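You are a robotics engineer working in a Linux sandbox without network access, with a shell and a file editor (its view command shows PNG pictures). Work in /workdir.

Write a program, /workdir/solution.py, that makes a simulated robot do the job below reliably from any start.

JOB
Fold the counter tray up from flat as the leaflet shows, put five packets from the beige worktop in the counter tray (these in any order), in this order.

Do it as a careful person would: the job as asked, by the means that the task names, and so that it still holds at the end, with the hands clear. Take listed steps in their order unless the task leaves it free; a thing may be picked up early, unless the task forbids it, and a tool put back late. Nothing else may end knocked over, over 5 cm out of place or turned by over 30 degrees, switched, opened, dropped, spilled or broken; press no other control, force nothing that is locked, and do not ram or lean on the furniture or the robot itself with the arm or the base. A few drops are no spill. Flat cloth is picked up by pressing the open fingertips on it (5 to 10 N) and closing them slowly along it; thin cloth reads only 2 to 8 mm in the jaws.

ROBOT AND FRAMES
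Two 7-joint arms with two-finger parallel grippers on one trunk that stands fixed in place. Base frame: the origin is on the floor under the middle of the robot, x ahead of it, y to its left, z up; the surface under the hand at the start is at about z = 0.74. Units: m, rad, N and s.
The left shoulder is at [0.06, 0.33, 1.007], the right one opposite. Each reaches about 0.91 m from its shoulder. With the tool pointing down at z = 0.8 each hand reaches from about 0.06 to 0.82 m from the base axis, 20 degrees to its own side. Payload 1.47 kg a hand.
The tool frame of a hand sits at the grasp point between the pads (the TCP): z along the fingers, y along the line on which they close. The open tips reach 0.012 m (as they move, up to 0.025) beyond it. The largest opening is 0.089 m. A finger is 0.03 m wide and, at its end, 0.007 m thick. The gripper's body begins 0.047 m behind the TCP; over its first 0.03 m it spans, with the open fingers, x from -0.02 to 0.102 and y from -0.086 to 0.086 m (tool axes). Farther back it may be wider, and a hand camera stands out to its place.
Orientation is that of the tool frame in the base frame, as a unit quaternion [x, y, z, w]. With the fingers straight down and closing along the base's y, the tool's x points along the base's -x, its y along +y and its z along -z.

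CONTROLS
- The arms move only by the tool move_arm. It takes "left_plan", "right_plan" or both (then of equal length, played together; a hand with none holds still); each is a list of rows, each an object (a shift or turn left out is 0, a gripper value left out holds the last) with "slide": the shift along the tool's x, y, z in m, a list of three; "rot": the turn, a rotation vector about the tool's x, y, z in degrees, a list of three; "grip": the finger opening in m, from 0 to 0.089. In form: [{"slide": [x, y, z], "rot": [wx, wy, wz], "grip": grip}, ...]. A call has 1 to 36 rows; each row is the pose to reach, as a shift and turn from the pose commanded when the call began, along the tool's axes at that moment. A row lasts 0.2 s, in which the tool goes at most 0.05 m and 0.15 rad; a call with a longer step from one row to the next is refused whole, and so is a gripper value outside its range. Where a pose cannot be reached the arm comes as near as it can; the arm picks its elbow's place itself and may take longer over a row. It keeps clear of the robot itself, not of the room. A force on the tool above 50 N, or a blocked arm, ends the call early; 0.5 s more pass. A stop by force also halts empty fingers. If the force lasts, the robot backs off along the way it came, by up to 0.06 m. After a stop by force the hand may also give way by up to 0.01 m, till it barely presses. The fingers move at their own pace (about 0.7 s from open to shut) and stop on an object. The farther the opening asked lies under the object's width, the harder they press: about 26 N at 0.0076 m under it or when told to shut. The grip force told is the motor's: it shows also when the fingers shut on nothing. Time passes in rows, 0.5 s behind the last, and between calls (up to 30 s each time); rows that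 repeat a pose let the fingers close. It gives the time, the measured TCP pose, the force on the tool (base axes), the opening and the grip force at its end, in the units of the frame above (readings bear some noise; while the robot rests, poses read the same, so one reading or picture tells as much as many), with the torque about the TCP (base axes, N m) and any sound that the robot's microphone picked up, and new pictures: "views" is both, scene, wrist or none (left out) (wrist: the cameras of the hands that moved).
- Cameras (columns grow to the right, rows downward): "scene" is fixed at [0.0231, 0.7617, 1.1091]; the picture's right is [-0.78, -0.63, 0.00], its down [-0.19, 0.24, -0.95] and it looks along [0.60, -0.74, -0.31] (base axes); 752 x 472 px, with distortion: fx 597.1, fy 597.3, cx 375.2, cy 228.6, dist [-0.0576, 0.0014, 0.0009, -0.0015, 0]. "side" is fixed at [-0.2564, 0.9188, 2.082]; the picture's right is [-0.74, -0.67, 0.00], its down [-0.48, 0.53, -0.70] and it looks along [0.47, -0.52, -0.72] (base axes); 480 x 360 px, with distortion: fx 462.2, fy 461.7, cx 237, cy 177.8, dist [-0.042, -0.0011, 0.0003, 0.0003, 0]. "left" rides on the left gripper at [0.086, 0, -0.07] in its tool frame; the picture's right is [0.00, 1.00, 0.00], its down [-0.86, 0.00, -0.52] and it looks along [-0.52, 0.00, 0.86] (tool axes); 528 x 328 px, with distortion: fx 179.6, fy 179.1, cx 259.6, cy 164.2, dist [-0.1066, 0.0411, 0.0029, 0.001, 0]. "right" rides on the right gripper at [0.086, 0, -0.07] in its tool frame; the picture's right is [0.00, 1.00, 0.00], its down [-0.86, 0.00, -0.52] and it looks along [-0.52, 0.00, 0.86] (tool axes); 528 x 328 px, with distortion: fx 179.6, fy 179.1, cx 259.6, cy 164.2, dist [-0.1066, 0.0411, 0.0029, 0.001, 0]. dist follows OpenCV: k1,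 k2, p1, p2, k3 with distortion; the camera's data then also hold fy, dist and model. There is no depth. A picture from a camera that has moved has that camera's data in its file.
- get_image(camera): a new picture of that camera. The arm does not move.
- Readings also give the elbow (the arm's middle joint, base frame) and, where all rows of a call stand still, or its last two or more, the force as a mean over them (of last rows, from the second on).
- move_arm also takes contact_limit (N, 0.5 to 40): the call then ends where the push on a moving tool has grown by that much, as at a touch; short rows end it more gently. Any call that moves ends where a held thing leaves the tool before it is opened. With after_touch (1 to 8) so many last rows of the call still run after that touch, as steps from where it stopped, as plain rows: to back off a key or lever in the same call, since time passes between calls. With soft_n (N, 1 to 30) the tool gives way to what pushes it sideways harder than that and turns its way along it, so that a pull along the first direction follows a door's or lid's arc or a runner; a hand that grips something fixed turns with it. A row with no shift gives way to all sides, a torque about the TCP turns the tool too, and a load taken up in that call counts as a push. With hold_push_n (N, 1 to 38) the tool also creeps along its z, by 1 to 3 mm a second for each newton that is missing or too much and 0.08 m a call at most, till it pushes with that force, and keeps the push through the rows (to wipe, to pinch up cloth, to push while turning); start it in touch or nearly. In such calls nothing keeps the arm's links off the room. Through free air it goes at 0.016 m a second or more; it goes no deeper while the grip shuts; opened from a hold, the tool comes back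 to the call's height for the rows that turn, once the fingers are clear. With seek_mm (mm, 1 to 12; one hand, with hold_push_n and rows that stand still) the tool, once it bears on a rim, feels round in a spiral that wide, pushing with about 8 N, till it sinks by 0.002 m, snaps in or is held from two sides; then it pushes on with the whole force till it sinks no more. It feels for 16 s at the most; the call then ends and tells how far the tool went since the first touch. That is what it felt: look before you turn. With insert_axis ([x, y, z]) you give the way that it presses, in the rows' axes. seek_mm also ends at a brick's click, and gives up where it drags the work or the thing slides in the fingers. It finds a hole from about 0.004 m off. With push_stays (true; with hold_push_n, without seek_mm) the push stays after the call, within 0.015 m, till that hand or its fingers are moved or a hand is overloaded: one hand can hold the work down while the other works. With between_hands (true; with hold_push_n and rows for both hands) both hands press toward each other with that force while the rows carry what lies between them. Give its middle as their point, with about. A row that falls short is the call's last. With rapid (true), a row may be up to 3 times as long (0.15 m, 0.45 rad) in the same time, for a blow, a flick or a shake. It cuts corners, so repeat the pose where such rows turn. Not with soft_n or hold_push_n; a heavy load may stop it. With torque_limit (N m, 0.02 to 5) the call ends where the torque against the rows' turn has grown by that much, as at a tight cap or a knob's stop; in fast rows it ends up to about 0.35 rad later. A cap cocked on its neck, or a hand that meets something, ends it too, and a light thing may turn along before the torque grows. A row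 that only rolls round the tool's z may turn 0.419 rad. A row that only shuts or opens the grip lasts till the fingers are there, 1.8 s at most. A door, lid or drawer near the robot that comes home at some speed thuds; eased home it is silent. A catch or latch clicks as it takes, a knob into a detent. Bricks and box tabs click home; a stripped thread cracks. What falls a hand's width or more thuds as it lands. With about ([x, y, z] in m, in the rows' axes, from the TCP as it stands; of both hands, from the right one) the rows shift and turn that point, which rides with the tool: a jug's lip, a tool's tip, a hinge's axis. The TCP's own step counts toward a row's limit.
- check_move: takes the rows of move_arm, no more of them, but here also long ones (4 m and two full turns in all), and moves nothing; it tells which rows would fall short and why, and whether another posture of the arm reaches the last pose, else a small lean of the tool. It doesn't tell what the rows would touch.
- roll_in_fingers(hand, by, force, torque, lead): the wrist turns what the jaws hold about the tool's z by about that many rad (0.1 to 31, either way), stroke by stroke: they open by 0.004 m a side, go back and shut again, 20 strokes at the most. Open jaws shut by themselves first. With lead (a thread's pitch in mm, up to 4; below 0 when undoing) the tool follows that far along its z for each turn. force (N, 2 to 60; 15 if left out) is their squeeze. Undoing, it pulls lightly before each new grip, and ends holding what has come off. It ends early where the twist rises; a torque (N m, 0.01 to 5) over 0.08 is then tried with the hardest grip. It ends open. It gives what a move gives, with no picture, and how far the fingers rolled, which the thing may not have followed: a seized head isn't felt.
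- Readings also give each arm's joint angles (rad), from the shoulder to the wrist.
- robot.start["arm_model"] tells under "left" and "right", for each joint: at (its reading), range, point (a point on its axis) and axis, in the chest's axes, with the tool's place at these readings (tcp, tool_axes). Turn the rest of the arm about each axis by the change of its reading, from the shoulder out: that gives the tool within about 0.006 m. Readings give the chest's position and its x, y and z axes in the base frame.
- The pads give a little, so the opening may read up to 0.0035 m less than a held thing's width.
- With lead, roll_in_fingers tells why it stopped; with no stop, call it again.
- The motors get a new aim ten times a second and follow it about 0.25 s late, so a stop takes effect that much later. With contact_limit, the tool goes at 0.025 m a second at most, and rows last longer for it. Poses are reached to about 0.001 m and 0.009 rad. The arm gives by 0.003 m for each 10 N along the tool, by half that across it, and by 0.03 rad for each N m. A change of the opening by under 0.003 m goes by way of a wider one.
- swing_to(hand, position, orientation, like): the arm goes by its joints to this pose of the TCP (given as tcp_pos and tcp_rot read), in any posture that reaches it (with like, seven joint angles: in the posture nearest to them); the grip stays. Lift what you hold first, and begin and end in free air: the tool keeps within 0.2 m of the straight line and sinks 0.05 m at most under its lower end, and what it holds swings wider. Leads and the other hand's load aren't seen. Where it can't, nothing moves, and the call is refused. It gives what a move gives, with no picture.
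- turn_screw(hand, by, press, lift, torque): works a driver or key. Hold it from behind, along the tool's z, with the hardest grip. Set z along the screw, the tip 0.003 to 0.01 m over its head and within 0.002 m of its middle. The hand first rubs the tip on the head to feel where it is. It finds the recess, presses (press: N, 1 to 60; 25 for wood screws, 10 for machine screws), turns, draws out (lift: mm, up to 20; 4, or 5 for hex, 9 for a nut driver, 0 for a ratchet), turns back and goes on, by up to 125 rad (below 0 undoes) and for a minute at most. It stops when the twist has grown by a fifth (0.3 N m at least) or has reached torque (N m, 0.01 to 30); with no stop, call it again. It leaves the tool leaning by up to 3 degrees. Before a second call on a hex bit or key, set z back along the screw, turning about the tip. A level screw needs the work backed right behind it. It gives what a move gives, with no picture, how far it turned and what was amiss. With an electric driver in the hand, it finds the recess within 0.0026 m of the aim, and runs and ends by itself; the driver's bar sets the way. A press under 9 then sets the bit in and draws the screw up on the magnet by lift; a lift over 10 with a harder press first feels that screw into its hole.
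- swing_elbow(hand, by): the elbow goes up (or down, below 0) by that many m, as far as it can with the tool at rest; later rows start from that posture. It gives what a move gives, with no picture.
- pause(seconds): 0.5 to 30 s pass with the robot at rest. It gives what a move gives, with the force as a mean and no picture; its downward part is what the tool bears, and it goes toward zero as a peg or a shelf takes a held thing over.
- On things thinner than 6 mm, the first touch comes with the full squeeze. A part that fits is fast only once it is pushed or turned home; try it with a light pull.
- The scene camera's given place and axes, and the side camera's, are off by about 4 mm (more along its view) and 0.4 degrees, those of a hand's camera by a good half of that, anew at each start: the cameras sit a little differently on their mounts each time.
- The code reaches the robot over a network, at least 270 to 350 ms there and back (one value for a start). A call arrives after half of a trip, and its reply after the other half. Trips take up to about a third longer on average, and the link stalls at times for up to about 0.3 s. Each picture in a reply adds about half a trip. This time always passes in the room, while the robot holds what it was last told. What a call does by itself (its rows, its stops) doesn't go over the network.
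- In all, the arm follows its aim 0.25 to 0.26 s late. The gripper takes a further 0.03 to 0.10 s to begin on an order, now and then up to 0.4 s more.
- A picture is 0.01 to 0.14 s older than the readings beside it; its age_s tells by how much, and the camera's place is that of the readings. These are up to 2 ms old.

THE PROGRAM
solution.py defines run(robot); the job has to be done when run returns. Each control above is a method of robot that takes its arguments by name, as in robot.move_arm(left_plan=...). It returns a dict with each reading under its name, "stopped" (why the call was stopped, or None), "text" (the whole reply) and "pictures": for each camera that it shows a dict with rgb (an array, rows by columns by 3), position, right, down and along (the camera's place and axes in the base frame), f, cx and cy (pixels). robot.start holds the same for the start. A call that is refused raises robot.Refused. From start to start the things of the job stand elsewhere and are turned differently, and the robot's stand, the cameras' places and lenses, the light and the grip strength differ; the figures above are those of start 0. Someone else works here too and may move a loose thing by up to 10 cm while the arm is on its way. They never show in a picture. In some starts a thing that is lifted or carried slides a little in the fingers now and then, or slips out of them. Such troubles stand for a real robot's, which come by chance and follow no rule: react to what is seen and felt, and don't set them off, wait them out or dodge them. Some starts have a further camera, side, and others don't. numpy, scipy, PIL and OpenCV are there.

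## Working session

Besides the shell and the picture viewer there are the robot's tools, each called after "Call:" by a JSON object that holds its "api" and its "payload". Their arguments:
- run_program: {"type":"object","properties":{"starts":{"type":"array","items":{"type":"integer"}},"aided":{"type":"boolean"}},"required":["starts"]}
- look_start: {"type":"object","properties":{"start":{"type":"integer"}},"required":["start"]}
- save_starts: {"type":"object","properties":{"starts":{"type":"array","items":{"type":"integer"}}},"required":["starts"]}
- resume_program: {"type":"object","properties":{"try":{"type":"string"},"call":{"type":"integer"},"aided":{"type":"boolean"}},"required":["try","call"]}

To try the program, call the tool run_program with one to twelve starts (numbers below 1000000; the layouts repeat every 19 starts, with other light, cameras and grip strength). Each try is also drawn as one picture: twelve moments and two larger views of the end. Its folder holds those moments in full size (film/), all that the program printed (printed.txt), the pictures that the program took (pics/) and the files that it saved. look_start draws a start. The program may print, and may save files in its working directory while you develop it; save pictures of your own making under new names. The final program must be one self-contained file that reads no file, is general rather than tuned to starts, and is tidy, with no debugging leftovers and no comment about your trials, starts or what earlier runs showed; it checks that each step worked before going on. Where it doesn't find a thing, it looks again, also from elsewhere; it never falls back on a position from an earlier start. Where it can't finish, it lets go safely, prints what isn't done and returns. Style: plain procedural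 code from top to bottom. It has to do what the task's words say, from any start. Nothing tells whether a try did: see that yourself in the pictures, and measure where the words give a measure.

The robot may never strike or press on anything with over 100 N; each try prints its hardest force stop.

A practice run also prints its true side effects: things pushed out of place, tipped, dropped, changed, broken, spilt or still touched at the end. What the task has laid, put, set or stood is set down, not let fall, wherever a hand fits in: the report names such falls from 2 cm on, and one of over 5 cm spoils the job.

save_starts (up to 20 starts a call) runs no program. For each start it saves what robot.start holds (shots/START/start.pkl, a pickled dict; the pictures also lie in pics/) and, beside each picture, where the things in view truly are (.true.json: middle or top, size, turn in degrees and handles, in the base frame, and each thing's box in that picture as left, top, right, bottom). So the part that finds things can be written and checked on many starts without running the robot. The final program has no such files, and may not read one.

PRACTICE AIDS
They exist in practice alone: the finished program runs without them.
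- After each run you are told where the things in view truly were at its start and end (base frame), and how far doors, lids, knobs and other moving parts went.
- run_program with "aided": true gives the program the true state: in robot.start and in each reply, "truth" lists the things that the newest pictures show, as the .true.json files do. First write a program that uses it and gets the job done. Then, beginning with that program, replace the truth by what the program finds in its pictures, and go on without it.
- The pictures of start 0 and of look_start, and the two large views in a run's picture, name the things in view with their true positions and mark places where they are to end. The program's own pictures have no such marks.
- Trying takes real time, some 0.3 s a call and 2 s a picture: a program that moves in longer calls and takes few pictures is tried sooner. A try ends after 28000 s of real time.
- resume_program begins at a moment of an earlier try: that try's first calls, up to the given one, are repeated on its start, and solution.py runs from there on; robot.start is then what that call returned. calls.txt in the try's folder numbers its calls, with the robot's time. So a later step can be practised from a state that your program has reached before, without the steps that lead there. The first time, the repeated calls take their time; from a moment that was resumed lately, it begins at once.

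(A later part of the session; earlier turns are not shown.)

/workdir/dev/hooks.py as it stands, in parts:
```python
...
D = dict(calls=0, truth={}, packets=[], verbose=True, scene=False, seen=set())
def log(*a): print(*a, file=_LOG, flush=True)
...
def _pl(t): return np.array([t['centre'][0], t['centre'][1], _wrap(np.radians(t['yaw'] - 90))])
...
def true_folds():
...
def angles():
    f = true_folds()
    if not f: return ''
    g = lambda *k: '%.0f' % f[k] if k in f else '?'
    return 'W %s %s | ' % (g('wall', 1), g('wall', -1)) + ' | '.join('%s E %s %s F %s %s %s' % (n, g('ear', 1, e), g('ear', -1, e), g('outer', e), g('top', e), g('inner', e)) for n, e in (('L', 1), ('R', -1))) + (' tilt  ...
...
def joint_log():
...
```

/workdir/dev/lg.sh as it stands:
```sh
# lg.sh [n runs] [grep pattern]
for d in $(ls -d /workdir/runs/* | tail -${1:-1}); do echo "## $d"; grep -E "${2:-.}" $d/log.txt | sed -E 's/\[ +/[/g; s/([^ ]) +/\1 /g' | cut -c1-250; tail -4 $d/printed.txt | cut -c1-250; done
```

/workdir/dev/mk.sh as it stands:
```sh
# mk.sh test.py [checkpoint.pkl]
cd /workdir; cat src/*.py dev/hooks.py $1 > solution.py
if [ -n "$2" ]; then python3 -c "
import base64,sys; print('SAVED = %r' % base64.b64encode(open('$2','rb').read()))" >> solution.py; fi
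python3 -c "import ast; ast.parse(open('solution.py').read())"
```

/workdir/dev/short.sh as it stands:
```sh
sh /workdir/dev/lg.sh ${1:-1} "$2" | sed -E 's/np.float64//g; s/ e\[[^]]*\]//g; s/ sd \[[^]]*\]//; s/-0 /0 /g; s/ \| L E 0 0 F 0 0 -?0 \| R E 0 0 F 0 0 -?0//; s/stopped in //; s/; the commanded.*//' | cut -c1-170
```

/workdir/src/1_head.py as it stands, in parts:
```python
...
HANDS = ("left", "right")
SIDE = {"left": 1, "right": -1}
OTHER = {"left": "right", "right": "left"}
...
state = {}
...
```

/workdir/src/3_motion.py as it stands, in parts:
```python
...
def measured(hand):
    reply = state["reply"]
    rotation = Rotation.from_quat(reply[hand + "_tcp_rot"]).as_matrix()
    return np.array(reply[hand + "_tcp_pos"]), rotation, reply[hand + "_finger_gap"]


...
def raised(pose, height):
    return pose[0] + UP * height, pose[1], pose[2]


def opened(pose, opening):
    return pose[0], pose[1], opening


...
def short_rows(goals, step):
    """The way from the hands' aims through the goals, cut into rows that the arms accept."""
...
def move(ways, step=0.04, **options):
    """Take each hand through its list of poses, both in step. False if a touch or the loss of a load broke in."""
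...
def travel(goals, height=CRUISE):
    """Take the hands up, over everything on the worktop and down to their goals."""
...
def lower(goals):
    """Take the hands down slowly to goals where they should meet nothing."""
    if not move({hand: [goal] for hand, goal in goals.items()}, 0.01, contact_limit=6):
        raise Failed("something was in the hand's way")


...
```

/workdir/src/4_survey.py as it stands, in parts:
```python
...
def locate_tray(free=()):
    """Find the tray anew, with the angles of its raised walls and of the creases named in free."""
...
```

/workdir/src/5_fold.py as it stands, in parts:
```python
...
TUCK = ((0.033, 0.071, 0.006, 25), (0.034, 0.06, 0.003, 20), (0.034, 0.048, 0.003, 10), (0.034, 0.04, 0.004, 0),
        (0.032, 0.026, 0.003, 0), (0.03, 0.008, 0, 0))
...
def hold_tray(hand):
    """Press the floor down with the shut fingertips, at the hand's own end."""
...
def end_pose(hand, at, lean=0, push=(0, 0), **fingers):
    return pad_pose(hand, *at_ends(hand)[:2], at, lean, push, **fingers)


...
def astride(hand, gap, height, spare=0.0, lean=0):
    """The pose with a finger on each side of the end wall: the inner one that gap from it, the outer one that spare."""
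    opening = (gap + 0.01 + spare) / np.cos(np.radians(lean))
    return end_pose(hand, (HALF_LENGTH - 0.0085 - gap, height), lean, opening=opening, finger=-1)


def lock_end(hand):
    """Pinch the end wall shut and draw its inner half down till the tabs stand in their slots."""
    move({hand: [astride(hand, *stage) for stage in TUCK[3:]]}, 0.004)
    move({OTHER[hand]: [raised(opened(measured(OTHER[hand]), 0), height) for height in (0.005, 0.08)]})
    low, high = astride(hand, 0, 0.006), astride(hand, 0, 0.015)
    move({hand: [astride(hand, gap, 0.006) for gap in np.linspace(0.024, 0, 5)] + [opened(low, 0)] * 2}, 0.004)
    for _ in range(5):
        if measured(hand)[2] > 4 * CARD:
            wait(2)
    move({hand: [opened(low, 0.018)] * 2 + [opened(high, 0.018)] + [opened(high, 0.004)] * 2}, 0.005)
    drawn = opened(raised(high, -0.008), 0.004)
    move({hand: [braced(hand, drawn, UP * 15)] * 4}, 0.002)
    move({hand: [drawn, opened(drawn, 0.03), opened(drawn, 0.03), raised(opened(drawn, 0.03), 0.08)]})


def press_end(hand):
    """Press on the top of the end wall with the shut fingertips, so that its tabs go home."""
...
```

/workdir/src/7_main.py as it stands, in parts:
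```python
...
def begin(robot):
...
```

```bash
cd /workdir && cat > dev/t.py <<'E'
joint_log()
def run(robot):
    begin(robot)
    hand = 'right'
    state['robot'].get_image(camera='scene')
    state['tray'] = _pl(D['truth']['counter tray']); log(state['tray'], angles())
    state['tray'] = np.array([0.4854, 0.1259, np.radians(-20.7)])
    state['aim'] = {h: measured(h) for h in HANDS}
    state['aim'][hand] = astride(hand, *TUCK[2])
    log('off', 1000 * (measured(hand)[0] - state['aim'][hand][0]))
    state['tray'][:2] += (measured(hand)[0] - state['aim'][hand][0])[:2]
    state['aim'][hand] = astride(hand, *TUCK[2])
    rows = short_rows([{hand: astride(hand, *s)} for s in TUCK[3:]], 0.004)
    log(len(rows))
    D['scene'] = True
    try:
        move({hand: [r[hand] for r in rows[:7]]})
        for r in rows[7:]:
            move({hand: [r[hand]]}); log('   ', D['truth']['counter tray']['centre'], state['reply']['left_elbow'], state['reply']['right_elbow'])
    except Failed as f: log(f, state['reply']['text'])
E
sh dev/mk.sh dev/t.py runs/093_start28/cp_333.pkl
```

```text
(no output)
```

Call:
{"api": "resume_program", "payload": {"try": "093_start28", "call": 366, "aided": true}}

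```text
start 28: the program ran to its end; ended at 776 s after 12 calls; force stops 2, the hardest at 50 N; side effects: counter tray is still touched; counter tray left inner is still touched; picture: runs/094_start28/film.png
truly, at the start (base frame, m): counter tray middle [0.517, 0.157, 0.741], turned 77.0 degrees; packet middle [0.472, -0.281, 0.76], turned -61.0 degrees; counter tray inside top [0.513, 0.158, 0.743], turned 77.0 degrees; packet middle [0.525, 0.501, 0.76], turned -109.0 degrees; packet middle [0.646, -0.246, 0.76], turned -52.0 degrees; packet middle [0.398, 0.465, 0.76], turned -90.0 degrees; packet middle [0.679, 0.47, 0.76], turned -63.0 degrees; counter tray right back ear middle [0.458, 0.359, 0.741], turned to 0.0 degrees (shut 90.0, open 0.0); counter tray right inner wall middle [0.569, 0.39, 0.741], turned to 0.0 degrees (shut 90.0, open 0.0); counter tray right wall top middle [0.563, 0.362, 0.741], turned to 0.0 degrees (shut 90.0, open 0.0); counter tray right outer wall middle [0.556, 0.332, 0.741], turned to 0.0 degrees (shut 90.0, open 0.0); counter tray left front ear middle [0.576, -0.045, 0.741], turned to 0.0 degrees (shut 90.0, open 0.0); counter tray left outer wall middle [0.477, -0.019, 0.741], turned to 0.0 degrees (shut 90.0, open 0.0); counter tray left wall top middle [0.471, -0.048, 0.741], turned to 0.0 degrees (shut 90.0, open 0.0); counter tray left inner wall middle [0.464, -0.077, 0.741], turned to 0.0 degrees (shut 90.0, open 0.0); counter tray right front ear middle [0.656, 0.314, 0.741], turned to 0.0 degrees (shut 90.0, open 0.0)
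truly, at the end (base frame, m): counter tray middle [0.483, 0.129, 0.741], turned 69.0 degrees; packet middle [0.472, -0.281, 0.76], turned -61.0 degrees; counter tray inside top [0.479, 0.13, 0.743], turned 69.0 degrees; packet middle [0.525, 0.501, 0.76], turned -109.0 degrees; packet middle [0.646, -0.246, 0.76], turned -52.0 degrees; packet middle [0.398, 0.465, 0.76], turned -90.0 degrees; packet middle [0.679, 0.47, 0.76], turned -63.0 degrees; counter tray left inner wall middle [0.437, 0.007, 0.773], turned to 43.9 degrees (shut 90.0, open 0.0); counter tray left outer wall middle [0.429, -0.015, 0.768], turned to 89.9 degrees (shut 90.0, open 0.0); counter tray left wall top middle [0.43, -0.011, 0.794], turned to 98.2 degrees (shut 90.0, open 0.0); counter tray left front ear middle [0.471, -0.027, 0.769], turned to 89.7 degrees (shut 90.0, open 0.0); counter tray right inner wall middle [0.535, 0.266, 0.768], turned to 84.5 degrees (shut 90.0, open 0.0); counter tray left back ear middle [0.389, 0.004, 0.769], turned to 89.7 degrees (shut 90.0, open 0.0); counter tray right outer wall middle [0.538, 0.272, 0.768], turned to 89.5 degrees (shut 90.0, open 0.0); counter tray right wall top middle [0.537, 0.269, 0.794], turned to 94.8 degrees (shut 90.0, open 0.0); counter tray right front ear middle [0.577, 0.253, 0.769], turned to 89.6 degrees (shut 90.0, open 0.0)
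truly, parts that move: counter tray right back ear turns from 90 (shut) to 0 (open) degrees: 0 at the start, -19.9 to 151.1 on the way, 89.6 at the end; counter tray right inner wall turns from 90 (shut) to 0 (open) degrees: 0 at the start, 0 to 108.8 on the way, 84.5 at the end; counter tray right wall top turns from 90 (shut) to 0 (open) degrees: 0 at the start, 0 to 98.1 on the way, 94.8 at the end; counter tray right outer wall turns from 90 (shut) to 0 (open) degrees: 0 at the start, -0.1 to 92.3 on the way, 89.5 at the end; counter tray left front ear turns from 90 (shut) to 0 (open) degrees: 0 at the start, -23.4 to 157 on the way, 89.7 at the end; counter tray left outer wall turns from 90 (shut) to 0 (open) degrees: 0 at the start, 0 to 90.5 on the way, 89.9 at the end; counter tray left wall top turns from 90 (shut) to 0 (open) degrees: 0 at the start, 0 to 98.8 on the way, 98.2 at the end; counter tray left inner wall turns from 90 (shut) to 0 (open) degrees: 0 at the start, 0 to 44.1 on the way, 43.9 at the end
```

```bash
cd /workdir && sh dev/lg.sh 1 | cut -c1-230
```

```text
## /workdir/runs/094_start28
    J 334 l [-112.1 -35.5 124.6 124.4 43.6 43.8 52. ] p [518.3 220.8 767.2] F [2 -1 13] r [30.8 15.3 9.2 130.1 5.7 26.1 55.4] p [435.4 -1.8 807.4] F [0 0 3]
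[0.5 0.1 -0.4] W ? ? | L E 90 ? F 90 95 84 | R E 91 90 F 89 71 33
off [-1.2 1.4 0.7]
11
    J 336 l [-112.1 -35.5 124.6 124.4 43.6 43.8 52. ] p [518.3 220.8 767.2] F [2 0 13] r [35.9 22. 5.5 121. -3.3 37.1 64.6] p [437.4 2.1 786.1] F [1 2 2]
   337 run:15 l e f[1 1 13] g0.0/22 | r e[1.2 0.5 -0. ] f[2 0 2] g44.7/1 W ? ? | L E 90 ? F 90 95 84 | R E 91 90 F 90 98 34
    J 338 l [-112.1 -35.5 124.6 124.4 43.6 43.8 52. ] p [518.3 220.8 767.2] F [1 0 13] r [35.8 22.3 5.5 121.3 -3.2 36.4 64.6] p [437.1 1.2 782.9] F [0 0 3]
   339 run:17 l e f[0 1 13] g0.0/22 | r e[0.2 0.5 0.3] f[0 0 3] g42.5/1 W ? ? | L E 90 ? F 90 95 84 | R E 90 90 F 90 99 38
    [0.483, 0.129, 0.741] [0.177, 0.165, 1.2273] [0.185, -0.2331, 1.257]
    J 340 l [-112.1 -35.5 124.6 124.4 43.6 43.8 52. ] p [518.3 220.7 767.2] F [2 1 13] r [35.9 22.6 5.5 121.3 -3.3 35.9 64.6] p [437. 1.4 780. ] F [0 0 2]
   341 run:17 l e f[1 1 13] g0.0/22 | r e[0.2 0.4 0.9] f[0 0 2] g42.5/1 W ? ? | L E 90 ? F 90 95 84 | R E 90 90 F 90 99 40
    [0.483, 0.129, 0.741] [0.177, 0.165, 1.2273] [0.1845, -0.2301, 1.256]
    J 342 l [-112.1 -35.5 124.6 124.4 43.5 43.8 52. ] p [518.2 220.7 767.2] F [0 0 13] r [36. 23.3 5.4 121.3 -3.5 35.4 64.8] p [437. 1.9 775.2] F [1 3 2]
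   343 run:17 l e f[0 0 13] g0.0/22 | r e[0.6 0.2 -0.4] f[3 0 2] g41.3/1 W ? ? | L E 90 ? F 90 95 84 | R E 90 90 F 90 98 44
    [0.483, 0.129, 0.741] [0.177, 0.165, 1.2273] [0.1913, -0.2322, 1.2543]
    J 344 l [-112.1 -35.5 124.6 124.4 43.5 43.8 52. ] p [518.2 220.7 767.2] F [0 0 13] r [36.1 23.8 5.3 121.2 -3.6 35. 64.9] p [436.7 2.1 771.7] F [1 2 1]
   345 run:17 l e f[0 0 13] g0.0/22 | r e[0.6 -0.2 -0.4] f[2 0 1] g41.0/1 W ? ? | L E 90 ? F 90 95 84 | R E 90 90 F 90 98 44
    [0.483, 0.129, 0.741] [0.177, 0.165, 1.2273] [0.1907, -0.2281, 1.2503]
```

```bash
cd /workdir && cat > dev/t.py <<'E'
REROLL = ((0.28, 0.012, 25, 0), (0.222, 0.03, 25, 0), (0.192, 0.045, 25, 0), (0.165, 0.05, 25, 0), (0.162, 0.061, 25, 0), (0.145, 0.063, 20, 0),
          (0.12, 0.061, 0, 0), (0.115, 0.06, 0, 0.085), (0.11, 0.036, 0, 0.085), (0.0945, 0.036, 0, 0.068), (0.0945, 0.036, 0, 0.062))
def run(robot):
    begin(robot)
    hand = HAND; end = SIDE[hand]
    state['robot'].get_image(camera='scene')
    state['aim'] = {h: measured(h) for h in HANDS}
    state['tray'] = _pl(D['truth']['counter tray']); state['folds'].update(true_folds()); log(angles())
    locate_tray()
    hold_tray(OTHER[hand])
    poses = [end_pose(hand, (out, up), lean, opening=opening, finger=-1) for out, up, lean, opening in REROLL]
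    travel({hand: raised(poses[0], 0.09)})
    lower({hand: poses[0]})
    D['scene'] = True
    for p in poses[1:]:
        move({hand: [p]}, 0.006)
    lock_end(hand); press_end(hand)
HAND = 'right'
E
python3 - <<'E'
s=open('/workdir/src/5_fold.py').read()
a='''    move({hand: [astride(hand, *stage) for stage in TUCK[3:]]}, 0.004)
'''
b='''    move({OTHER[hand]: [raised(opened(measured(OTHER[hand]), 0), height) for height in (0.005, 0.08)]})
'''
assert a+b in s
s=s.replace(a+b,b+a)
open('/workdir/src/5_fold.py','w').write(s)
E
sh dev/mk.sh dev/t.py runs/093_start28/cp_333.pkl
```

```text
(no output)
```

Call:
{"api": "resume_program", "payload": {"try": "093_start28", "call": 437, "aided": true}}

```text
start 28: the program ran to its end; ended at 992 s after 56 calls; force stops 1, the hardest at 50 N; side effects: none; picture: runs/095_start28/film.png
truly, at the start (base frame, m): counter tray middle [0.517, 0.157, 0.741], turned 77.0 degrees; packet middle [0.472, -0.281, 0.76], turned -61.0 degrees; counter tray inside top [0.513, 0.158, 0.743], turned 77.0 degrees; packet middle [0.525, 0.501, 0.76], turned -109.0 degrees; packet middle [0.646, -0.246, 0.76], turned -52.0 degrees; packet middle [0.398, 0.465, 0.76], turned -90.0 degrees; packet middle [0.679, 0.47, 0.76], turned -63.0 degrees; counter tray right back ear middle [0.458, 0.359, 0.741], turned to 0.0 degrees (shut 90.0, open 0.0); counter tray right inner wall middle [0.569, 0.39, 0.741], turned to 0.0 degrees (shut 90.0, open 0.0); counter tray right wall top middle [0.563, 0.362, 0.741], turned to 0.0 degrees (shut 90.0, open 0.0); counter tray right outer wall middle [0.556, 0.332, 0.741], turned to 0.0 degrees (shut 90.0, open 0.0); counter tray left front ear middle [0.576, -0.045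, 0.741], turned to 0.0 degrees (shut 90.0, open 0.0); counter tray left outer wall middle [0.477, -0.019, 0.741], turned to 0.0 degrees (shut 90.0, open 0.0); counter tray left wall top middle [0.471, -0.048, 0.741], turned to 0.0 degrees (shut 90.0, open 0.0); counter tray left inner wall middle [0.464, -0.077, 0.741], turned to 0.0 degrees (shut 90.0, open 0.0); counter tray right front ear middle [0.656, 0.314, 0.741], turned to 0.0 degrees (shut 90.0, open 0.0)
truly, at the end (base frame, m): counter tray middle [0.482, 0.121, 0.741], turned 69.0 degrees; packet middle [0.472, -0.281, 0.76], turned -61.0 degrees; counter tray inside top [0.479, 0.122, 0.743], turned 69.0 degrees; packet middle [0.525, 0.501, 0.76], turned -109.0 degrees; packet middle [0.646, -0.246, 0.76], turned -52.0 degrees; packet middle [0.398, 0.465, 0.76], turned -90.0 degrees; packet middle [0.679, 0.47, 0.76], turned -63.0 degrees; counter tray right wall top middle [0.536, 0.261, 0.794], turned to 94.2 degrees (shut 90.0, open 0.0); counter tray right inner wall middle [0.534, 0.258, 0.768], turned to 85.0 degrees (shut 90.0, open 0.0); counter tray right outer wall middle [0.537, 0.265, 0.768], turned to 89.5 degrees (shut 90.0, open 0.0); counter tray left inner wall middle [0.408, -0.073, 0.794], turned to 22.2 degrees (shut 90.0, open 0.0); counter tray left front ear middle [0.468, -0.034, 0.766], turned to 89.6 degrees (shut 90.0, open 0.0); counter tray left back ear middle [0.39, -0.006, 0.766], turned to 87.9 degrees (shut 90.0, open 0.0); counter tray right front ear middle [0.574, 0.247, 0.766], turned to 89.7 degrees (shut 90.0, open 0.0); counter tray right back ear middle [0.497, 0.276, 0.766], turned to 89.7 degrees (shut 90.0, open 0.0); counter tray left outer wall middle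 [0.419, -0.045, 0.752], turned to 22.9 degrees (shut 90.0, open 0.0)
truly, parts that move: counter tray right back ear turns from 90 (shut) to 0 (open) degrees: 0 at the start, 0 to 89.7 on the way, 89.7 at the end; counter tray right inner wall turns from 90 (shut) to 0 (open) degrees: 0 at the start, 0 to 85 on the way, 85 at the end; counter tray right wall top turns from 90 (shut) to 0 (open) degrees: 0 at the start, 0 to 94.8 on the way, 94.2 at the end; counter tray right outer wall turns from 90 (shut) to 0 (open) degrees: 0 at the start, 0 to 89.5 on the way, 89.5 at the end; counter tray left front ear turns from 90 (shut) to 0 (open) degrees: 0 at the start, 0 to 92.2 on the way, 89.6 at the end; counter tray left outer wall turns from 90 (shut) to 0 (open) degrees: 0 at the start, 0 to 89.5 on the way, 22.9 at the end; counter tray left wall top turns from 90 (shut) to 0 (open) degrees: 0 at the start, 0 to 83.5 on the way, 38.9 at the end; counter tray left inner wall turns from 90 (shut) to 0 (open) degrees: 0 at the start, 0 to 57.3 on the way, 22.2 at the end
```

```bash
cd /workdir && sh dev/short.sh 1 'run:|_end|heard|STOP' | sed -E 's/W .*\| R/R/; s/l e f\[[^]]*\] g[^ ]* \|//'
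```

```text
## /workdir/runs/095_start28
   350 run:13  r f[0 0 1] g0.2/22 R E 92 88 F 24 39 24
   352 run:13  r f[-2 -1 2] g0.2/22 R E 92 88 F 42 61 29
   354 run:13  r f[-4 -2 12] g0.2/23 R E 92 89 F 69 84 29
   356 run:13  r f[-1 0 0] g0.2/22 R E 92 89 F 65 59 29
   358 run:13  r f[-1 -1 1] g0.2/22 R E 92 89 F 64 66 35
   360 run:13  r f[0 0 0] g0.2/22 R E 92 88 F 34 51 30
   362 run:13  r f[1 0 1] g85.2/0 R E 92 88 F 20 36 22
   364 run:13  r f[0 1 0] g85.2/0 R E 92 88 F 19 38 22
   366 run:13  r f[1 0 0] g67.5/0 R E 92 88 F 23 39 22
   368 run:13  r f[-1 0 0] g61.7/0 R E 92 88 F 23 39 22
   370 lock_end:2 l f[1 -1 0] g0.0/23 R E 92 88 F 23 39 22
   372 lock_end:3 r f[0 2 0] g40.0/0 R E 92 88 F 23 39 22
   374 lock_end:5 r f[0 -1 0] g3.3/25 R E 90 90 F 23 39 22
   376 lock_end:9 r f[-1 -1 0] g4.0/0 R E 91 91 F 23 39 22
   378 lock_end:11 r f[-2 1 7] g4.0/0 R E 88 88 F 12 39 22
   380 lock_end:12 r f[-1 1 -1] g29.9/0 R E 90 88 F 23 39 22
   383 press_end:5 r f[0 1 0] g0.1/23 R E 90 88 F 23 39 22
   385 press_end:7 r f[0 0 0] g0.1/23 R E 90 88 F 23 39 22
   387 press_end:8 r f[-2 -4 28] g0.1/22 R E 92 90 F 23 39 22
   389 press_end:9 r f[0 0 1] g0.1/22 R E 90 88 F 23 39 22
```

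```bash
cd /workdir && python3 - <<'E'
s=open('dev/t.py').read()
s='''REROLL = ((0.275, 0.02, 25, 0.07, 1), (0.225, 0.052, 25, 0.07, 1), (0.19, 0.07, 25, 0.07, 1), (0.158, 0.072, 25, 0.07, 1), (0.14, 0.064, 25, 0.07, 1), (0.125, 0.056, 20, 0.07, 1),
   (0.125, 0.056, 15, 0.035, 1), (0.125, 0.055, 5, 0, 1), (0.125, 0.055, -10, 0.004, -1), (0.124, 0.055, -10, 0.04, -1), (0.12, 0.053, -8, 0.085, -1), (0.112, 0.04, 0, 0.085, -1), (0.11, 0.036, 0, 0.05, -1))
'''+s[s.index('def run'):]
s=s.replace("opening=opening, finger=-1) for out, up, lean, opening in REROLL","opening=opening, finger=finger) for out, up, lean, opening, finger in REROLL")
open('dev/t.py','w').write(s)
E
sh dev/mk.sh dev/t.py runs/093_start28/cp_333.pkl
```

```text
(no output)
```

Call:
{"api": "resume_program", "payload": {"try": "093_start28", "call": 437, "aided": true}}

```text
start 28: the program crashed; ended at 934 s after 16 calls; force stops 0; side effects: counter tray is still touched; counter tray left inner is still touched; picture: runs/096_start28/film.png
truly, at the start (base frame, m): counter tray middle [0.517, 0.157, 0.741], turned 77.0 degrees; packet middle [0.472, -0.281, 0.76], turned -61.0 degrees; counter tray inside top [0.513, 0.158, 0.743], turned 77.0 degrees; packet middle [0.525, 0.501, 0.76], turned -109.0 degrees; packet middle [0.646, -0.246, 0.76], turned -52.0 degrees; packet middle [0.398, 0.465, 0.76], turned -90.0 degrees; packet middle [0.679, 0.47, 0.76], turned -63.0 degrees; counter tray right back ear middle [0.458, 0.359, 0.741], turned to 0.0 degrees (shut 90.0, open 0.0); counter tray right inner wall middle [0.569, 0.39, 0.741], turned to 0.0 degrees (shut 90.0, open 0.0); counter tray right wall top middle [0.563, 0.362, 0.741], turned to 0.0 degrees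 (shut 90.0, open 0.0); counter tray right outer wall middle [0.556, 0.332, 0.741], turned to 0.0 degrees (shut 90.0, open 0.0); counter tray left front ear middle [0.576, -0.045, 0.741], turned to 0.0 degrees (shut 90.0, open 0.0); counter tray left outer wall middle [0.477, -0.019, 0.741], turned to 0.0 degrees (shut 90.0, open 0.0); counter tray left wall top middle [0.471, -0.048, 0.741], turned to 0.0 degrees (shut 90.0, open 0.0); counter tray left inner wall middle [0.464, -0.077, 0.741], turned to 0.0 degrees (shut 90.0, open 0.0); counter tray right front ear middle [0.656, 0.314, 0.741], turned to 0.0 degrees (shut 90.0, open 0.0)
truly, at the end (base frame, m): counter tray middle [0.486, 0.132, 0.741], turned 69.0 degrees; packet middle [0.472, -0.281, 0.76], turned -61.0 degrees; counter tray inside top [0.482, 0.133, 0.743], turned 69.0 degrees; packet middle [0.525, 0.501, 0.76], turned -109.0 degrees; packet middle [0.646, -0.246, 0.76], turned -52.0 degrees; packet middle [0.398, 0.465, 0.76], turned -90.0 degrees; packet middle [0.679, 0.47, 0.76], turned -63.0 degrees; counter tray right inner wall middle [0.539, 0.268, 0.768], turned to 84.9 degrees (shut 90.0, open 0.0); counter tray left inner wall middle [0.411, -0.062, 0.773], turned to 36.5 degrees (shut 90.0, open 0.0); counter tray right outer wall middle [0.541, 0.275, 0.768], turned to 89.5 degrees (shut 90.0, open 0.0); counter tray right wall top middle [0.54, 0.272, 0.794], turned to 94.4 degrees (shut 90.0, open 0.0); counter tray left wall top middle [0.411, -0.063, 0.744], turned to 57.6 degrees (shut 90.0, open 0.0); counter tray left outer wall middle [0.421, -0.036, 0.741], turned to -0.0 degrees (shut 90.0, open 0.0); counter tray left front ear middle [0.471, -0.022, 0.766], turned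 to 91.6 degrees (shut 90.0, open 0.0); counter tray left back ear middle [0.393, 0.006, 0.766], turned to 87.8 degrees (shut 90.0, open 0.0); counter tray front wall middle [0.557, 0.104, 0.768], turned to 91.0 degrees (shut 90.0, open 0.0)
truly, parts that move: counter tray right back ear turns from 90 (shut) to 0 (open) degrees: 0 at the start, 0 to 89.7 on the way, 89.6 at the end; counter tray right inner wall turns from 90 (shut) to 0 (open) degrees: 0 at the start, 0 to 84.9 on the way, 84.9 at the end; counter tray right wall top turns from 90 (shut) to 0 (open) degrees: 0 at the start, 0 to 94.4 on the way, 94.4 at the end; counter tray right outer wall turns from 90 (shut) to 0 (open) degrees: 0 at the start, 0 to 89.5 on the way, 89.5 at the end; counter tray left front ear turns from 90 (shut) to 0 (open) degrees: 0 at the start, 0 to 91.6 on the way, 91.6 at the end; counter tray left outer wall turns from 90 (shut) to 0 (open) degrees: 0 at the start, 0 to 24 on the way, -0 at the end; counter tray left wall top turns from 90 (shut) to 0 (open) degrees: 0 at the start, 0 to 57.6 on the way, 57.6 at the end; counter tray left inner wall turns from 90 (shut) to 0 (open) degrees: 0 at the start, 0 to 36.5 on the way, 36.5 at the end
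Traceback (most recent call last):
  File "solution.py", line 1439, in run
    lower({hand: poses[0]})
    ~~~~~^^^^^^^^^^^^^^^^^^
  File "solution.py", line 574, in lower
    raise Failed("something was in the hand's way")
<run_path>.Failed: something was in the hand's way
```

```bash
cd /workdir && sh dev/short.sh 1 'run:|_end|heard|STOP' | sed -E 's/W .*\| R/R/; s/l e f\[[^]]*\] g[^ ]* \|//'
```

```text
## /workdir/runs/096_start28
      STOP 349 row 9 (right hand): the force on the tool changed by as much as was asked
    ~~~~~^^^^^^^^^^^^^^^^^^
  File "solution.py", line 574, in lower
    raise Failed("something was in the hand's way")
<run_path>.Failed: something was in the hand's way
```

```bash
cd /workdir && wc -l src/*.py && cat src/1_head.py src/2_vision.py
```

```text
  128 src/1_head.py
  259 src/2_vision.py
  201 src/3_motion.py
  125 src/4_survey.py
  275 src/5_fold.py
  254 src/6_packets.py
   65 src/7_main.py
 1307 total
"""Fold the counter tray up from flat and put the five packets in it.

A place is (x, y, yaw) on the worktop. The tray's u runs along its length to the robot's left,
its v across it, away from the robot. A pose is (position, rotation matrix, finger opening).
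"""
import contextlib
import re

import cv2
import numpy as np
from scipy import ndimage
from scipy.spatial.transform import Rotation

HANDS = ("left", "right")
SIDE = {"left": 1, "right": -1}
OTHER = {"left": "right", "right": "left"}
UP = np.array([0.0, 0.0, 1.0])
CORNERS = (1, 1), (1, -1), (-1, -1), (-1, 1)

# The arms: the left shoulder, the wrist's distance behind the TCP and its reach (m), each joint's give
# (rad for each N m), the stiffness along the tool (N/m) and the TCP's height over the worktop on its travels (m).
SHOULDER, WRIST, REACH = np.array([0.06, 0.33, 1.007]), 0.247, 0.705
JOINT_GIVE = np.array([0.75, 1.75, 1.3, 0.75, 4.4, 4.4, 7.0]) / 1000
STIFFNESS, PAD_GIVE = 7000, 0.00013
CRUISE = 0.125

# The tray's blank (m), measured from its middle and from crease to crease.
CARD = 0.003
HALF_LENGTH, HALF_WIDTH = 0.153, 0.0765
WALL, EAR_HINGE, EAR = 0.0525, 0.150, 0.070
FLAP = "outer", "top", "inner"
OUTER, TOP, INNER = 0.0532, 0.007, 0.0496
FLAP_EDGE = HALF_LENGTH + OUTER + TOP + INNER
PACKET_COUNT = 5
PACKET_LENGTH, PACKET_WIDTH, PACKET_HEIGHT = 0.076, 0.044, 0.040
PACKET_BOX = ((PACKET_LENGTH / 2, PACKET_WIDTH / 2),)

state = {}


class Failed(Exception):
    """A step did not work, even when it was tried again."""


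# ---------------------------------------------------------------- geometry

def unit(v):
    return np.asarray(v, float) / np.linalg.norm(v)


def turn(axis, degrees):
    return Rotation.from_rotvec(unit(axis) * np.radians(degrees)).as_matrix()


def heading_2d(degrees):
    return np.array([np.cos(np.radians(degrees)), np.sin(np.radians(degrees))])


def axes(place):
    """The middle of a place on the worktop, and its u and v."""
    c, s = np.cos(place[2]), np.sin(place[2])
    return np.array([place[0], place[1], state["table"]]), np.array([-s, c, 0.0]), np.array([c, s, 0.0])


def in_base(places, points):
    """Points given as (u, v, height) at a place, or at each of many places, in the base frame."""
    x, y, yaw = np.moveaxis(np.asarray(places)[..., None], -2, 0)
    u, v, height = np.asarray(points, float).T
    c, s = np.cos(yaw), np.sin(yaw)
    return np.stack(np.broadcast_arrays(x - s * u + c * v, y + c * u + s * v, state["table"] + height), axis=-1)


def clearance(place, points, boxes):
    """How far points lie outside boxes that are given as half sizes (u, v) round a place; below 0 inside."""
    c, u, v = axes(place)
    along, across = np.abs((points - c) @ u), np.abs((points - c) @ v)
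    return np.min([np.maximum(along - a, across - b) for a, b in boxes], axis=0)


def place_grid(middle, reach, step):
    lines = [m + np.arange(-round(r / s), round(r / s) + 1) * s for m, r, s in zip(middle, reach, step)]
    return np.stack(np.meshgrid(*lines, indexing="ij"), axis=-1).reshape(-1, 3)


def flap_line(outer, top, inner):
    """The creases and the edge of an end flap as (u, height), with its creases at these angles."""
    steps = [[HALF_LENGTH, CARD / 2], OUTER * heading_2d(outer), TOP * heading_2d(outer + top),
             INNER * heading_2d(outer + top + inner)]
    return np.cumsum(steps, axis=0)


def wall_points(side, angle, points):
    """Points (u, up the wall, off its inner face) of the long wall on that side of v, as (u, v, height)."""
    c, s = heading_2d(angle)
    u, up, off = np.asarray(points, float).T
    return np.column_stack([u, side * (HALF_WIDTH + up * c - off * s), CARD / 2 + up * s + off * c])


def ear_points(side, end, wall, angle, points):
    """Points (from the ear's crease, up the wall) of an ear, as (u, v, height)."""
    c, s = heading_2d(angle)
    return wall_points(side, wall, [(end * (EAR_HINGE + r * c), up, r * s) for r, up in points])


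def tray_panels(folds):
    """The tray's panels as lists of corners (u, v, height)."""
    panels = [np.array([(a * HALF_LENGTH, b * HALF_WIDTH, CARD / 2) for a, b in CORNERS])]
    ear = [(0, 0.003), (EAR - 0.005, 0.004), (EAR, 0.010), (EAR, 0.032), (0.046, 0.0475), (0, 0.0495)]
    for side in (1, -1):
        wall = folds["wall", side]
        panels.append(wall_points(side, wall, [(EAR_HINGE, 0, 0), (EAR_HINGE, WALL, 0), (-EAR_HINGE, WALL, 0), (-EAR_HINGE, 0, 0)]))
        panels += [ear_points(side, end, wall, folds["ear", side, end], ear) for end in (1, -1)]
    for end in (1, -1):
        line = flap_line(*[folds[crease, end] for crease in FLAP])
        for i, (near, far) in enumerate(((HALF_WIDTH, HALF_WIDTH), (0.072, 0.072), (0.072, 0.070))):
            corners = ((i, near), (i + 1, far), (i + 1, -far), (i, -near))
            panels.append(np.array([(end * line[k, 0], v, line[k, 1]) for k, v in corners]))
    return panels


def packet_hull():
    """Points (u, v, height) on a packet that lies along u: a round body with a flat seal at each end."""
    ring = [heading_2d(a) for a in range(0, 360, 30)]
    ring = [np.sign(d) * np.abs(d) ** 0.75 for d in ring]
    body = [(end * 0.021, d[0] * PACKET_WIDTH / 2, (1 + d[1]) * PACKET_HEIGHT / 2) for end in (1, -1) for d in ring]
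    seals = [(end * PACKET_LENGTH / 2, side * PACKET_WIDTH / 2, PACKET_HEIGHT / 2) for end in (1, -1) for side in (1, -1)]
    return np.array(body + seals)


# ---------------------------------------------------------------- seeing

def camera_of(view, mount=None):
    """The place and axes of a picture's camera, with the error of its mount taken out."""
    mount = state["mount"][view["name"]] if mount is None else mount
    return view["position"] + mount[:3] @ view["axes"], Rotation.from_rotvec(mount[3:]).as_matrix() @ view["axes"]


def project(view, points, mount=None):
    position, camera_axes = camera_of(view, mount)
    p = (np.asarray(points) - position) @ camera_axes.T
    return p[..., :2] / np.maximum(p[..., 2:], 0.005) * view["focus"] + view["centre"]


def sample(image, pixels):
    """Values of an image at these pixels; 0 outside it."""
    flat = np.clip(pixels, -10, 2000).astype(np.float32).reshape(-1, pixels.shape[-2], 2)
    parts = [cv2.remap(image, flat[i:i + 30000], None, cv2.INTER_LINEAR) for i in range(0, len(flat), 30000)]
    return np.concatenate(parts).reshape(pixels.shape[:-1])


def worktop_grid(step, x=(0.2, 1.0), y=(-0.75, 0.75)):
    X, Y = np.meshgrid(np.arange(x[0], x[1], step), np.arange(y[0], y[1], step), indexing="ij")
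    return np.stack([X, Y, np.full_like(X, state["table"])], axis=-1)


def make_view(name, picture):
    """A picture without its distortion, and how much each pixel is bare worktop, coloured or yellow."""
    focus = np.array([picture["f"], picture.get("fy", picture["f"])])
    centre = np.array([picture["cx"], picture["cy"]])
    K = np.array([[focus[0], 0, centre[0]], [0, focus[1], centre[1]], [0, 0, 1]])
    rgb = cv2.undistort(np.ascontiguousarray(picture["rgb"]), K, np.array(picture.get("dist", np.zeros(5)), float))
    rgb = cv2.GaussianBlur(rgb.astype(np.float32), (0, 0), 0.6)
    if name in HANDS:
        rgb[int(centre[1] + 0.62 * focus[1]):] = 0
    view = dict(name=name, focus=focus, centre=centre, position=np.array(picture["position"], float),
                axes=np.array([picture["right"], picture["down"], picture["along"]], float), bright=rgb[..., 1])
    logs = np.log(rgb + 4)
    a, b = logs[..., 0] - logs[..., 1], logs[..., 1] - logs[..., 2]
    if name not in state["beige"]:
        pixels = project(view, worktop_grid(0.01, (0.42, 0.75), (-0.45, 0.45)))
        A, B, G = (sample(m, pixels) for m in (a, b, rgb[..., 1]))
        pale = (G > 70) & (np.abs(A - 0.1) < 0.15) & (np.abs(B - 0.22) < 0.17)
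        if pale.sum() > 100:
            state["beige"][name] = np.median(A[pale]), np.median(B[pale])
    a0, b0 = state["beige"].get(name, (0.1, 0.2))
    a, b, lit = a - a0, b - b0, rgb[..., 0] > 35
    view["wrapper"] = np.maximum(np.clip((0.65 - a) / 0.2, 0, 1), (a > 0.97) & (rgb[..., 0] > 0.5 * np.percentile(rgb[..., 0], 90))).astype(np.float32)
    view["colour"] = (np.clip(np.maximum(a / 0.78, b / 1.25), 0, 1) * lit).astype(np.float32)
    view["yellow"] = (np.clip(np.maximum(b / 0.9, (a - 0.95) / 0.3 * (b > 0.05)), 0, 1) * lit).astype(np.float32)
    view["ground"] = ((np.abs(a - 0.03) < 0.13) & (b > -0.085) & (b < 0.25) & (rgb[..., 1] > 45)).astype(np.float32)
    return view


def outlines(view, parts):
    """For each convex part, its points and the order of those that bound it in the picture."""
    eye = camera_of(view)[0]
    found = []
    for points in parts:
        if len(points) < 10:
            normal = unit(np.cross(points[1] - points[0], points[2] - points[1]))
            shift = normal * np.sign(normal @ (eye - points[0])) * CARD / 2
        else:
            shift = np.zeros(3)
        pixels = np.clip(project(view, points + shift), -5000, 5000)
        found.append((shift, pixels, cv2.convexHull(pixels.astype(np.float32), returnPoints=False).ravel()))
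    return found


def silhouette(view, parts):
    mask = np.zeros(view["ground"].shape, np.uint8)
    for _, pixels, order in outlines(view, parts):
        cv2.fillConvexPoly(mask, np.round(pixels[order] * 8).astype(np.int32), 1, shift=3)
    return mask.astype(np.float32)


def edge_matches(view, parts, reach, hidden):
    """Points on the silhouette of the parts, each with the nearest place where colour meets bare worktop."""
    rows, first = [], 0
    for points, (shift, pixels, order) in zip(parts, outlines(view, parts)):
        for i, j in zip(order, np.roll(order, -1)):
            along = pixels[j] - pixels[i]
            count = int(min(np.linalg.norm(along) / 3, 100))
            if count:
                normal = unit([along[1], -along[0]])
                rows += [(first + i, first + j, (k + 0.5) / count, *normal, *shift) for k in range(count)]
        first += len(points)
    rows = np.array(rows).reshape(-1, 8)
    ends, share, normal, shift = rows[:, :2].astype(int), rows[:, 2:3], rows[:, 3:5], rows[:, 5:]
    points = np.vstack(parts)
    at = project(view, points[ends[:, 0]] * (1 - share) + points[ends[:, 1]] * share + shift)
    if not len(at):
        return None
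    offsets = np.arange(-reach, reach + 0.1, 0.5)
    line = at[:, None] + normal[:, None] * offsets[:, None]
    colour = sample(view["colour"], line)
    edge = (colour[:, :-1] >= 0.36) & (colour[:, 1:] < 0.36)
    edge &= sample(view["ground"], line + 3 * normal[:, None])[:, :-1] > 0.5
    edge &= sample(view["colour"], line - 2 * normal[:, None])[:, :-1] > 0.5
    k = np.argmin(np.where(edge, np.abs(offsets[:-1]), 99), axis=1)
    n = np.arange(len(k))
    offset = offsets[k] + 0.5 * (colour[n, k] - 0.36) / np.maximum(colour[n, k] - colour[n, k + 1], 1e-3)
    mask, (near, outside, inside) = silhouette(view, parts), (at + np.multiply.outer((2.5, 5, -5), normal))[:, None]
    seen = sample(np.maximum(mask, hidden), near)[0] < 0.3
    keep = seen & edge.any(axis=1)
    wrong = np.maximum(sample(view["colour"] * (1 - mask) * (1 - hidden), outside), sample(view["ground"] * mask, inside))[0] > 0.5
    return dict(ends=ends[keep], share=share[keep], normal=normal[keep], shift=shift[keep],
                goal=(at + normal * offset[:, None])[keep], wrong=(seen & wrong & ~keep).sum())


def fit_outline(views, shape, guess, spread, others=(), reaches=(8, 5, 3, 3), mounts=False):
    """Refine the numbers of a shape, and on request the cameras' mounts, till its outline lies on the pictures' edges.

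    Gives the numbers, their standard errors and the share of the outline in plain sight that lies on an edge.
    """
    names = sorted({view["name"] for view in views}) if mounts else []
    size = len(guess)
    prior = np.concatenate([guess] + [np.zeros(6) for _ in names])
    spread = np.concatenate([spread] + [[0.0025] * 3 + [0.004] * 3 for _ in names])
    values = np.concatenate([guess] + [state["mount"][name] for name in names])
    hidden = [cv2.dilate(silhouette(view, others), np.ones((5, 5))) for view in views]
    for reach in reaches:
        matches = [(view, edge_matches(view, shape(values[:size]), reach, mask)) for view, mask in zip(views, hidden)]
        matches = [(view, m) for view, m in matches if m is not None]
        if sum(len(m["goal"]) for _, m in matches) < 8:
            return values[:size], spread[:size], 0.0

        def misfit(x):
            points = np.vstack(shape(x[:size]))
            errors = []
            for view, m in matches:
                mount = x[size + 6 * names.index(view["name"]):][:6] if mounts else None
                p = points[m["ends"][:, 0]] * (1 - m["share"]) + points[m["ends"][:, 1]] * m["share"] + m["shift"]
                errors.append(((project(view, p, mount) - m["goal"]) * m["normal"]).sum(axis=1))
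            return np.concatenate(errors)

        error = misfit(values)
        slope = np.column_stack([(misfit(values + 1e-3 * d) - error) / 1e-3 for d in np.diag(spread)])
        step = np.zeros(len(values))
        for _ in range(5):
            weight = 0.25 / (1 + ((error + slope @ step) / (reach / 4)) ** 2)
            normal = slope.T @ (slope * weight[:, None]) + np.eye(len(values))
            step = -np.linalg.solve(normal, slope.T @ (weight * error) + (values - prior) / spread)
        values = values + step * spread
        for i, name in enumerate(names):
            state["mount"][name] = values[size + 6 * i:size + 6 * i + 6]
    share = len(error) / (len(error) + sum(m["wrong"] for _, m in matches))
    return values[:size], (np.sqrt(np.diag(np.linalg.inv(normal))) * spread)[:size], share


def score_places(views, maps, places, inside, around):
    """How well each place shows colour at the points inside and bare worktop at the points around."""
    points = np.vstack([inside, around])
    signs = np.r_[np.full(len(inside), 1 / len(inside)), np.full(len(around), -1 / len(around))]
    scores = np.zeros(len(places))
    for i in range(0, len(places), 4000):
        world = in_base(places[i:i + 4000], points)
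        for view, image in zip(views, maps):
            scores[i:i + 4000] += sample(image, project(view, world)) @ signs
    return scores / len(views)


def tray_parts(place, folds):
    return [in_base(place, panel) for panel in tray_panels(folds)]


def packet_parts(places):
    return [in_base(place, packet_hull()) for place in places]


def search_tray(views, middle, reach):
    """The best place for the tray, as it is folded now, within that reach of a middle."""
    panels = tray_panels(state["folds"])
    inside = np.vstack([0.85 * p + 0.15 * p.mean(axis=0) for p in panels] + [0.5 * panels[0]])
    plan = np.zeros((80, 140), np.uint8)
    for panel in panels:
        cv2.fillConvexPoly(plan, np.round(panel[:, :2] / 0.005 + (70, 40)).astype(np.int32), 1)
    rim = cv2.findContours(cv2.dilate(plan, np.ones((9, 9))), cv2.RETR_EXTERNAL, cv2.CHAIN_APPROX_NONE)[0][0][::6, 0]
    around = np.column_stack([(rim - (70, 40)) * 0.005, np.zeros(len(rim))])
    maps = [cv2.GaussianBlur(view["colour"] * (1 - view["yellow"]) - view["ground"], (0, 0), 2) for view in views]
    for step in ((0.02, 0.02, 0.1), (0.005, 0.005, 0.025)):
        places = place_grid(middle, reach, step)
        middle, reach = places[np.argmax(score_places(views, maps, places, inside, around))], step
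    return middle


def scan_folds(views, place, free):
    """Try all angles for the creases named in free, and keep those whose silhouette fits plainly better."""
    folds, maps = state["folds"], [view["colour"] * (1 - view["yellow"]) - view["ground"] for view in views]

    def score(change):
        parts = tray_parts(place, {**folds, **change})
        seen = sum((silhouette(view, parts) * image).sum() for view, image in zip(views, maps))
        return seen - 3 * sum(abs(angle - folds[name]) for name, angle in change.items())

    for name in free:
        if name[0] in ("wall", "ear"):
            changes = [{name: angle} for angle in range(-20 * (name[0] == "ear"), 111, 5)]
        else:
            changes = [{("outer", name[1]): outer, ("top", name[1]): curl, ("inner", name[1]): curl}
                       for outer in range(0, 91, 10) for curl in range(0, 91, 10) if name[0] == "outer"]
        folds.update(max([{}] + changes, key=score))


def fit_tray(views, place, free=(), mounts=False):
    """The tray's place and the angles of the creases named in free; None if the pictures don't bear them out."""
    def shape(x):
        return tray_parts(x[:3], {**state["folds"], **dict(zip(free, x[3:]))})

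    guess = np.r_[place, [state["folds"][name] for name in free]]
    spread = np.r_[0.02, 0.02, 0.1, [15.0] * len(free)]
    held = [position + 1.2 * (packet_hull() - UP * PACKET_HEIGHT / 4) @ rotation.T for position, rotation, _ in map(measured, state["taken"])]
    x, error, share = fit_outline(views, shape, guess, spread, packet_parts(state["packets"]) + held, (12, 8, 5, 3, 3), mounts)
    if share < 0.85 or max(error[:2]) > 0.003 or error[2] > 0.012:
        return None
    return x[:3], dict(zip(free, x[3:]))


def search_packets(views, spots, most, screens=()):
    """Places of the packets at these spots, the plainest first. Screens are parts that may hide them."""
    inside = np.array([(u, v, 0.02) for u in (-0.03, -0.015, 0, 0.015, 0.03) for v in (-0.015, 0, 0.015)] + [(0, 0, 0.035)])
    around = np.array([(u, v, 0.02) for u in (-0.03, 0, 0.03) for v in (-0.032, 0.032)] + [(u, v, 0.02) for u in (-0.048, 0.048) for v in (-0.012, 0.012)])
    maps, yellow = [], []
    for view in views:
        free = 1 - cv2.dilate(silhouette(view, screens), np.ones((3, 3)))
        maps.append(cv2.GaussianBlur((np.maximum(view["yellow"], 0.5 * view["colour"]) - view["ground"]) * free, (0, 0), 1))
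        yellow.append(sample(cv2.GaussianBlur(view["yellow"], (0, 0), 3) * (maps[-1] > 0), project(view, in_base(spots, [(0, 0, 0.02)])))[:, 0])
    places = (spots[np.max(yellow, axis=0) > 0.15, None] + np.arange(-6, 6)[:, None] * (0, 0, np.pi / 12)).reshape(-1, 3)
    scores = np.array([score_places([view], [image], places, inside, around) for view, image in zip(views, maps)])
    scores = scores.max(axis=0) + np.minimum(scores.min(axis=0), 0) + 0.3 * scores.mean(axis=0)
    found = []
    while len(found) < most and len(places) and scores.max() > 1.0:
        found.append(places[np.argmax(scores)])
        _, u, v = axes(found[-1])
        offset = places[:, :2] - found[-1][:2]
        scores[(offset @ u[:2] / 0.062) ** 2 + (offset @ v[:2] / 0.038) ** 2 < 1] = 0
    for i, place in enumerate(found):
        others = list(screens) + packet_parts(found[:i] + found[i + 1:])
        found[i] = fit_outline(views, lambda x: packet_parts([x]), place, (0.01, 0.01, 0.3), others, (5, 4, 3))[0]
    return found


def find_packets(views, middle, reach, most):
    """Places of the packets on the worktop within that reach of a middle."""
    spots = place_grid((*middle, 0), (*reach, 0), (0.008, 0.008, 1))
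    return search_packets(views, spots, most, tray_parts(state["tray"], state["folds"]))


def find_inside(views):
    """Places of the packets in the tray, where its red floor is the ground that they stand out from."""
    rim = in_base(state["tray"], [(a * (HALF_LENGTH - 0.008), b * (HALF_WIDTH - 0.004), WALL) for a, b in CORNERS])
    inner = []
    for view in views:
        opening = silhouette(view, [rim]) * (view["bright"] > 0)
        wrapper = cv2.morphologyEx(view["wrapper"] * opening, cv2.MORPH_CLOSE, np.ones((5, 5)))
        inner.append({**view, "position": view["position"] - UP * CARD, "colour": wrapper, "yellow": wrapper, "ground": opening - wrapper})
    spots = place_grid((0, 0, 0), (HALF_LENGTH - 0.02, HALF_WIDTH - 0.015, 0), (0.006, 0.006, 1))
    return search_packets(inner, in_base(state["tray"], spots) * (1, 1, 0), PACKET_COUNT)
```

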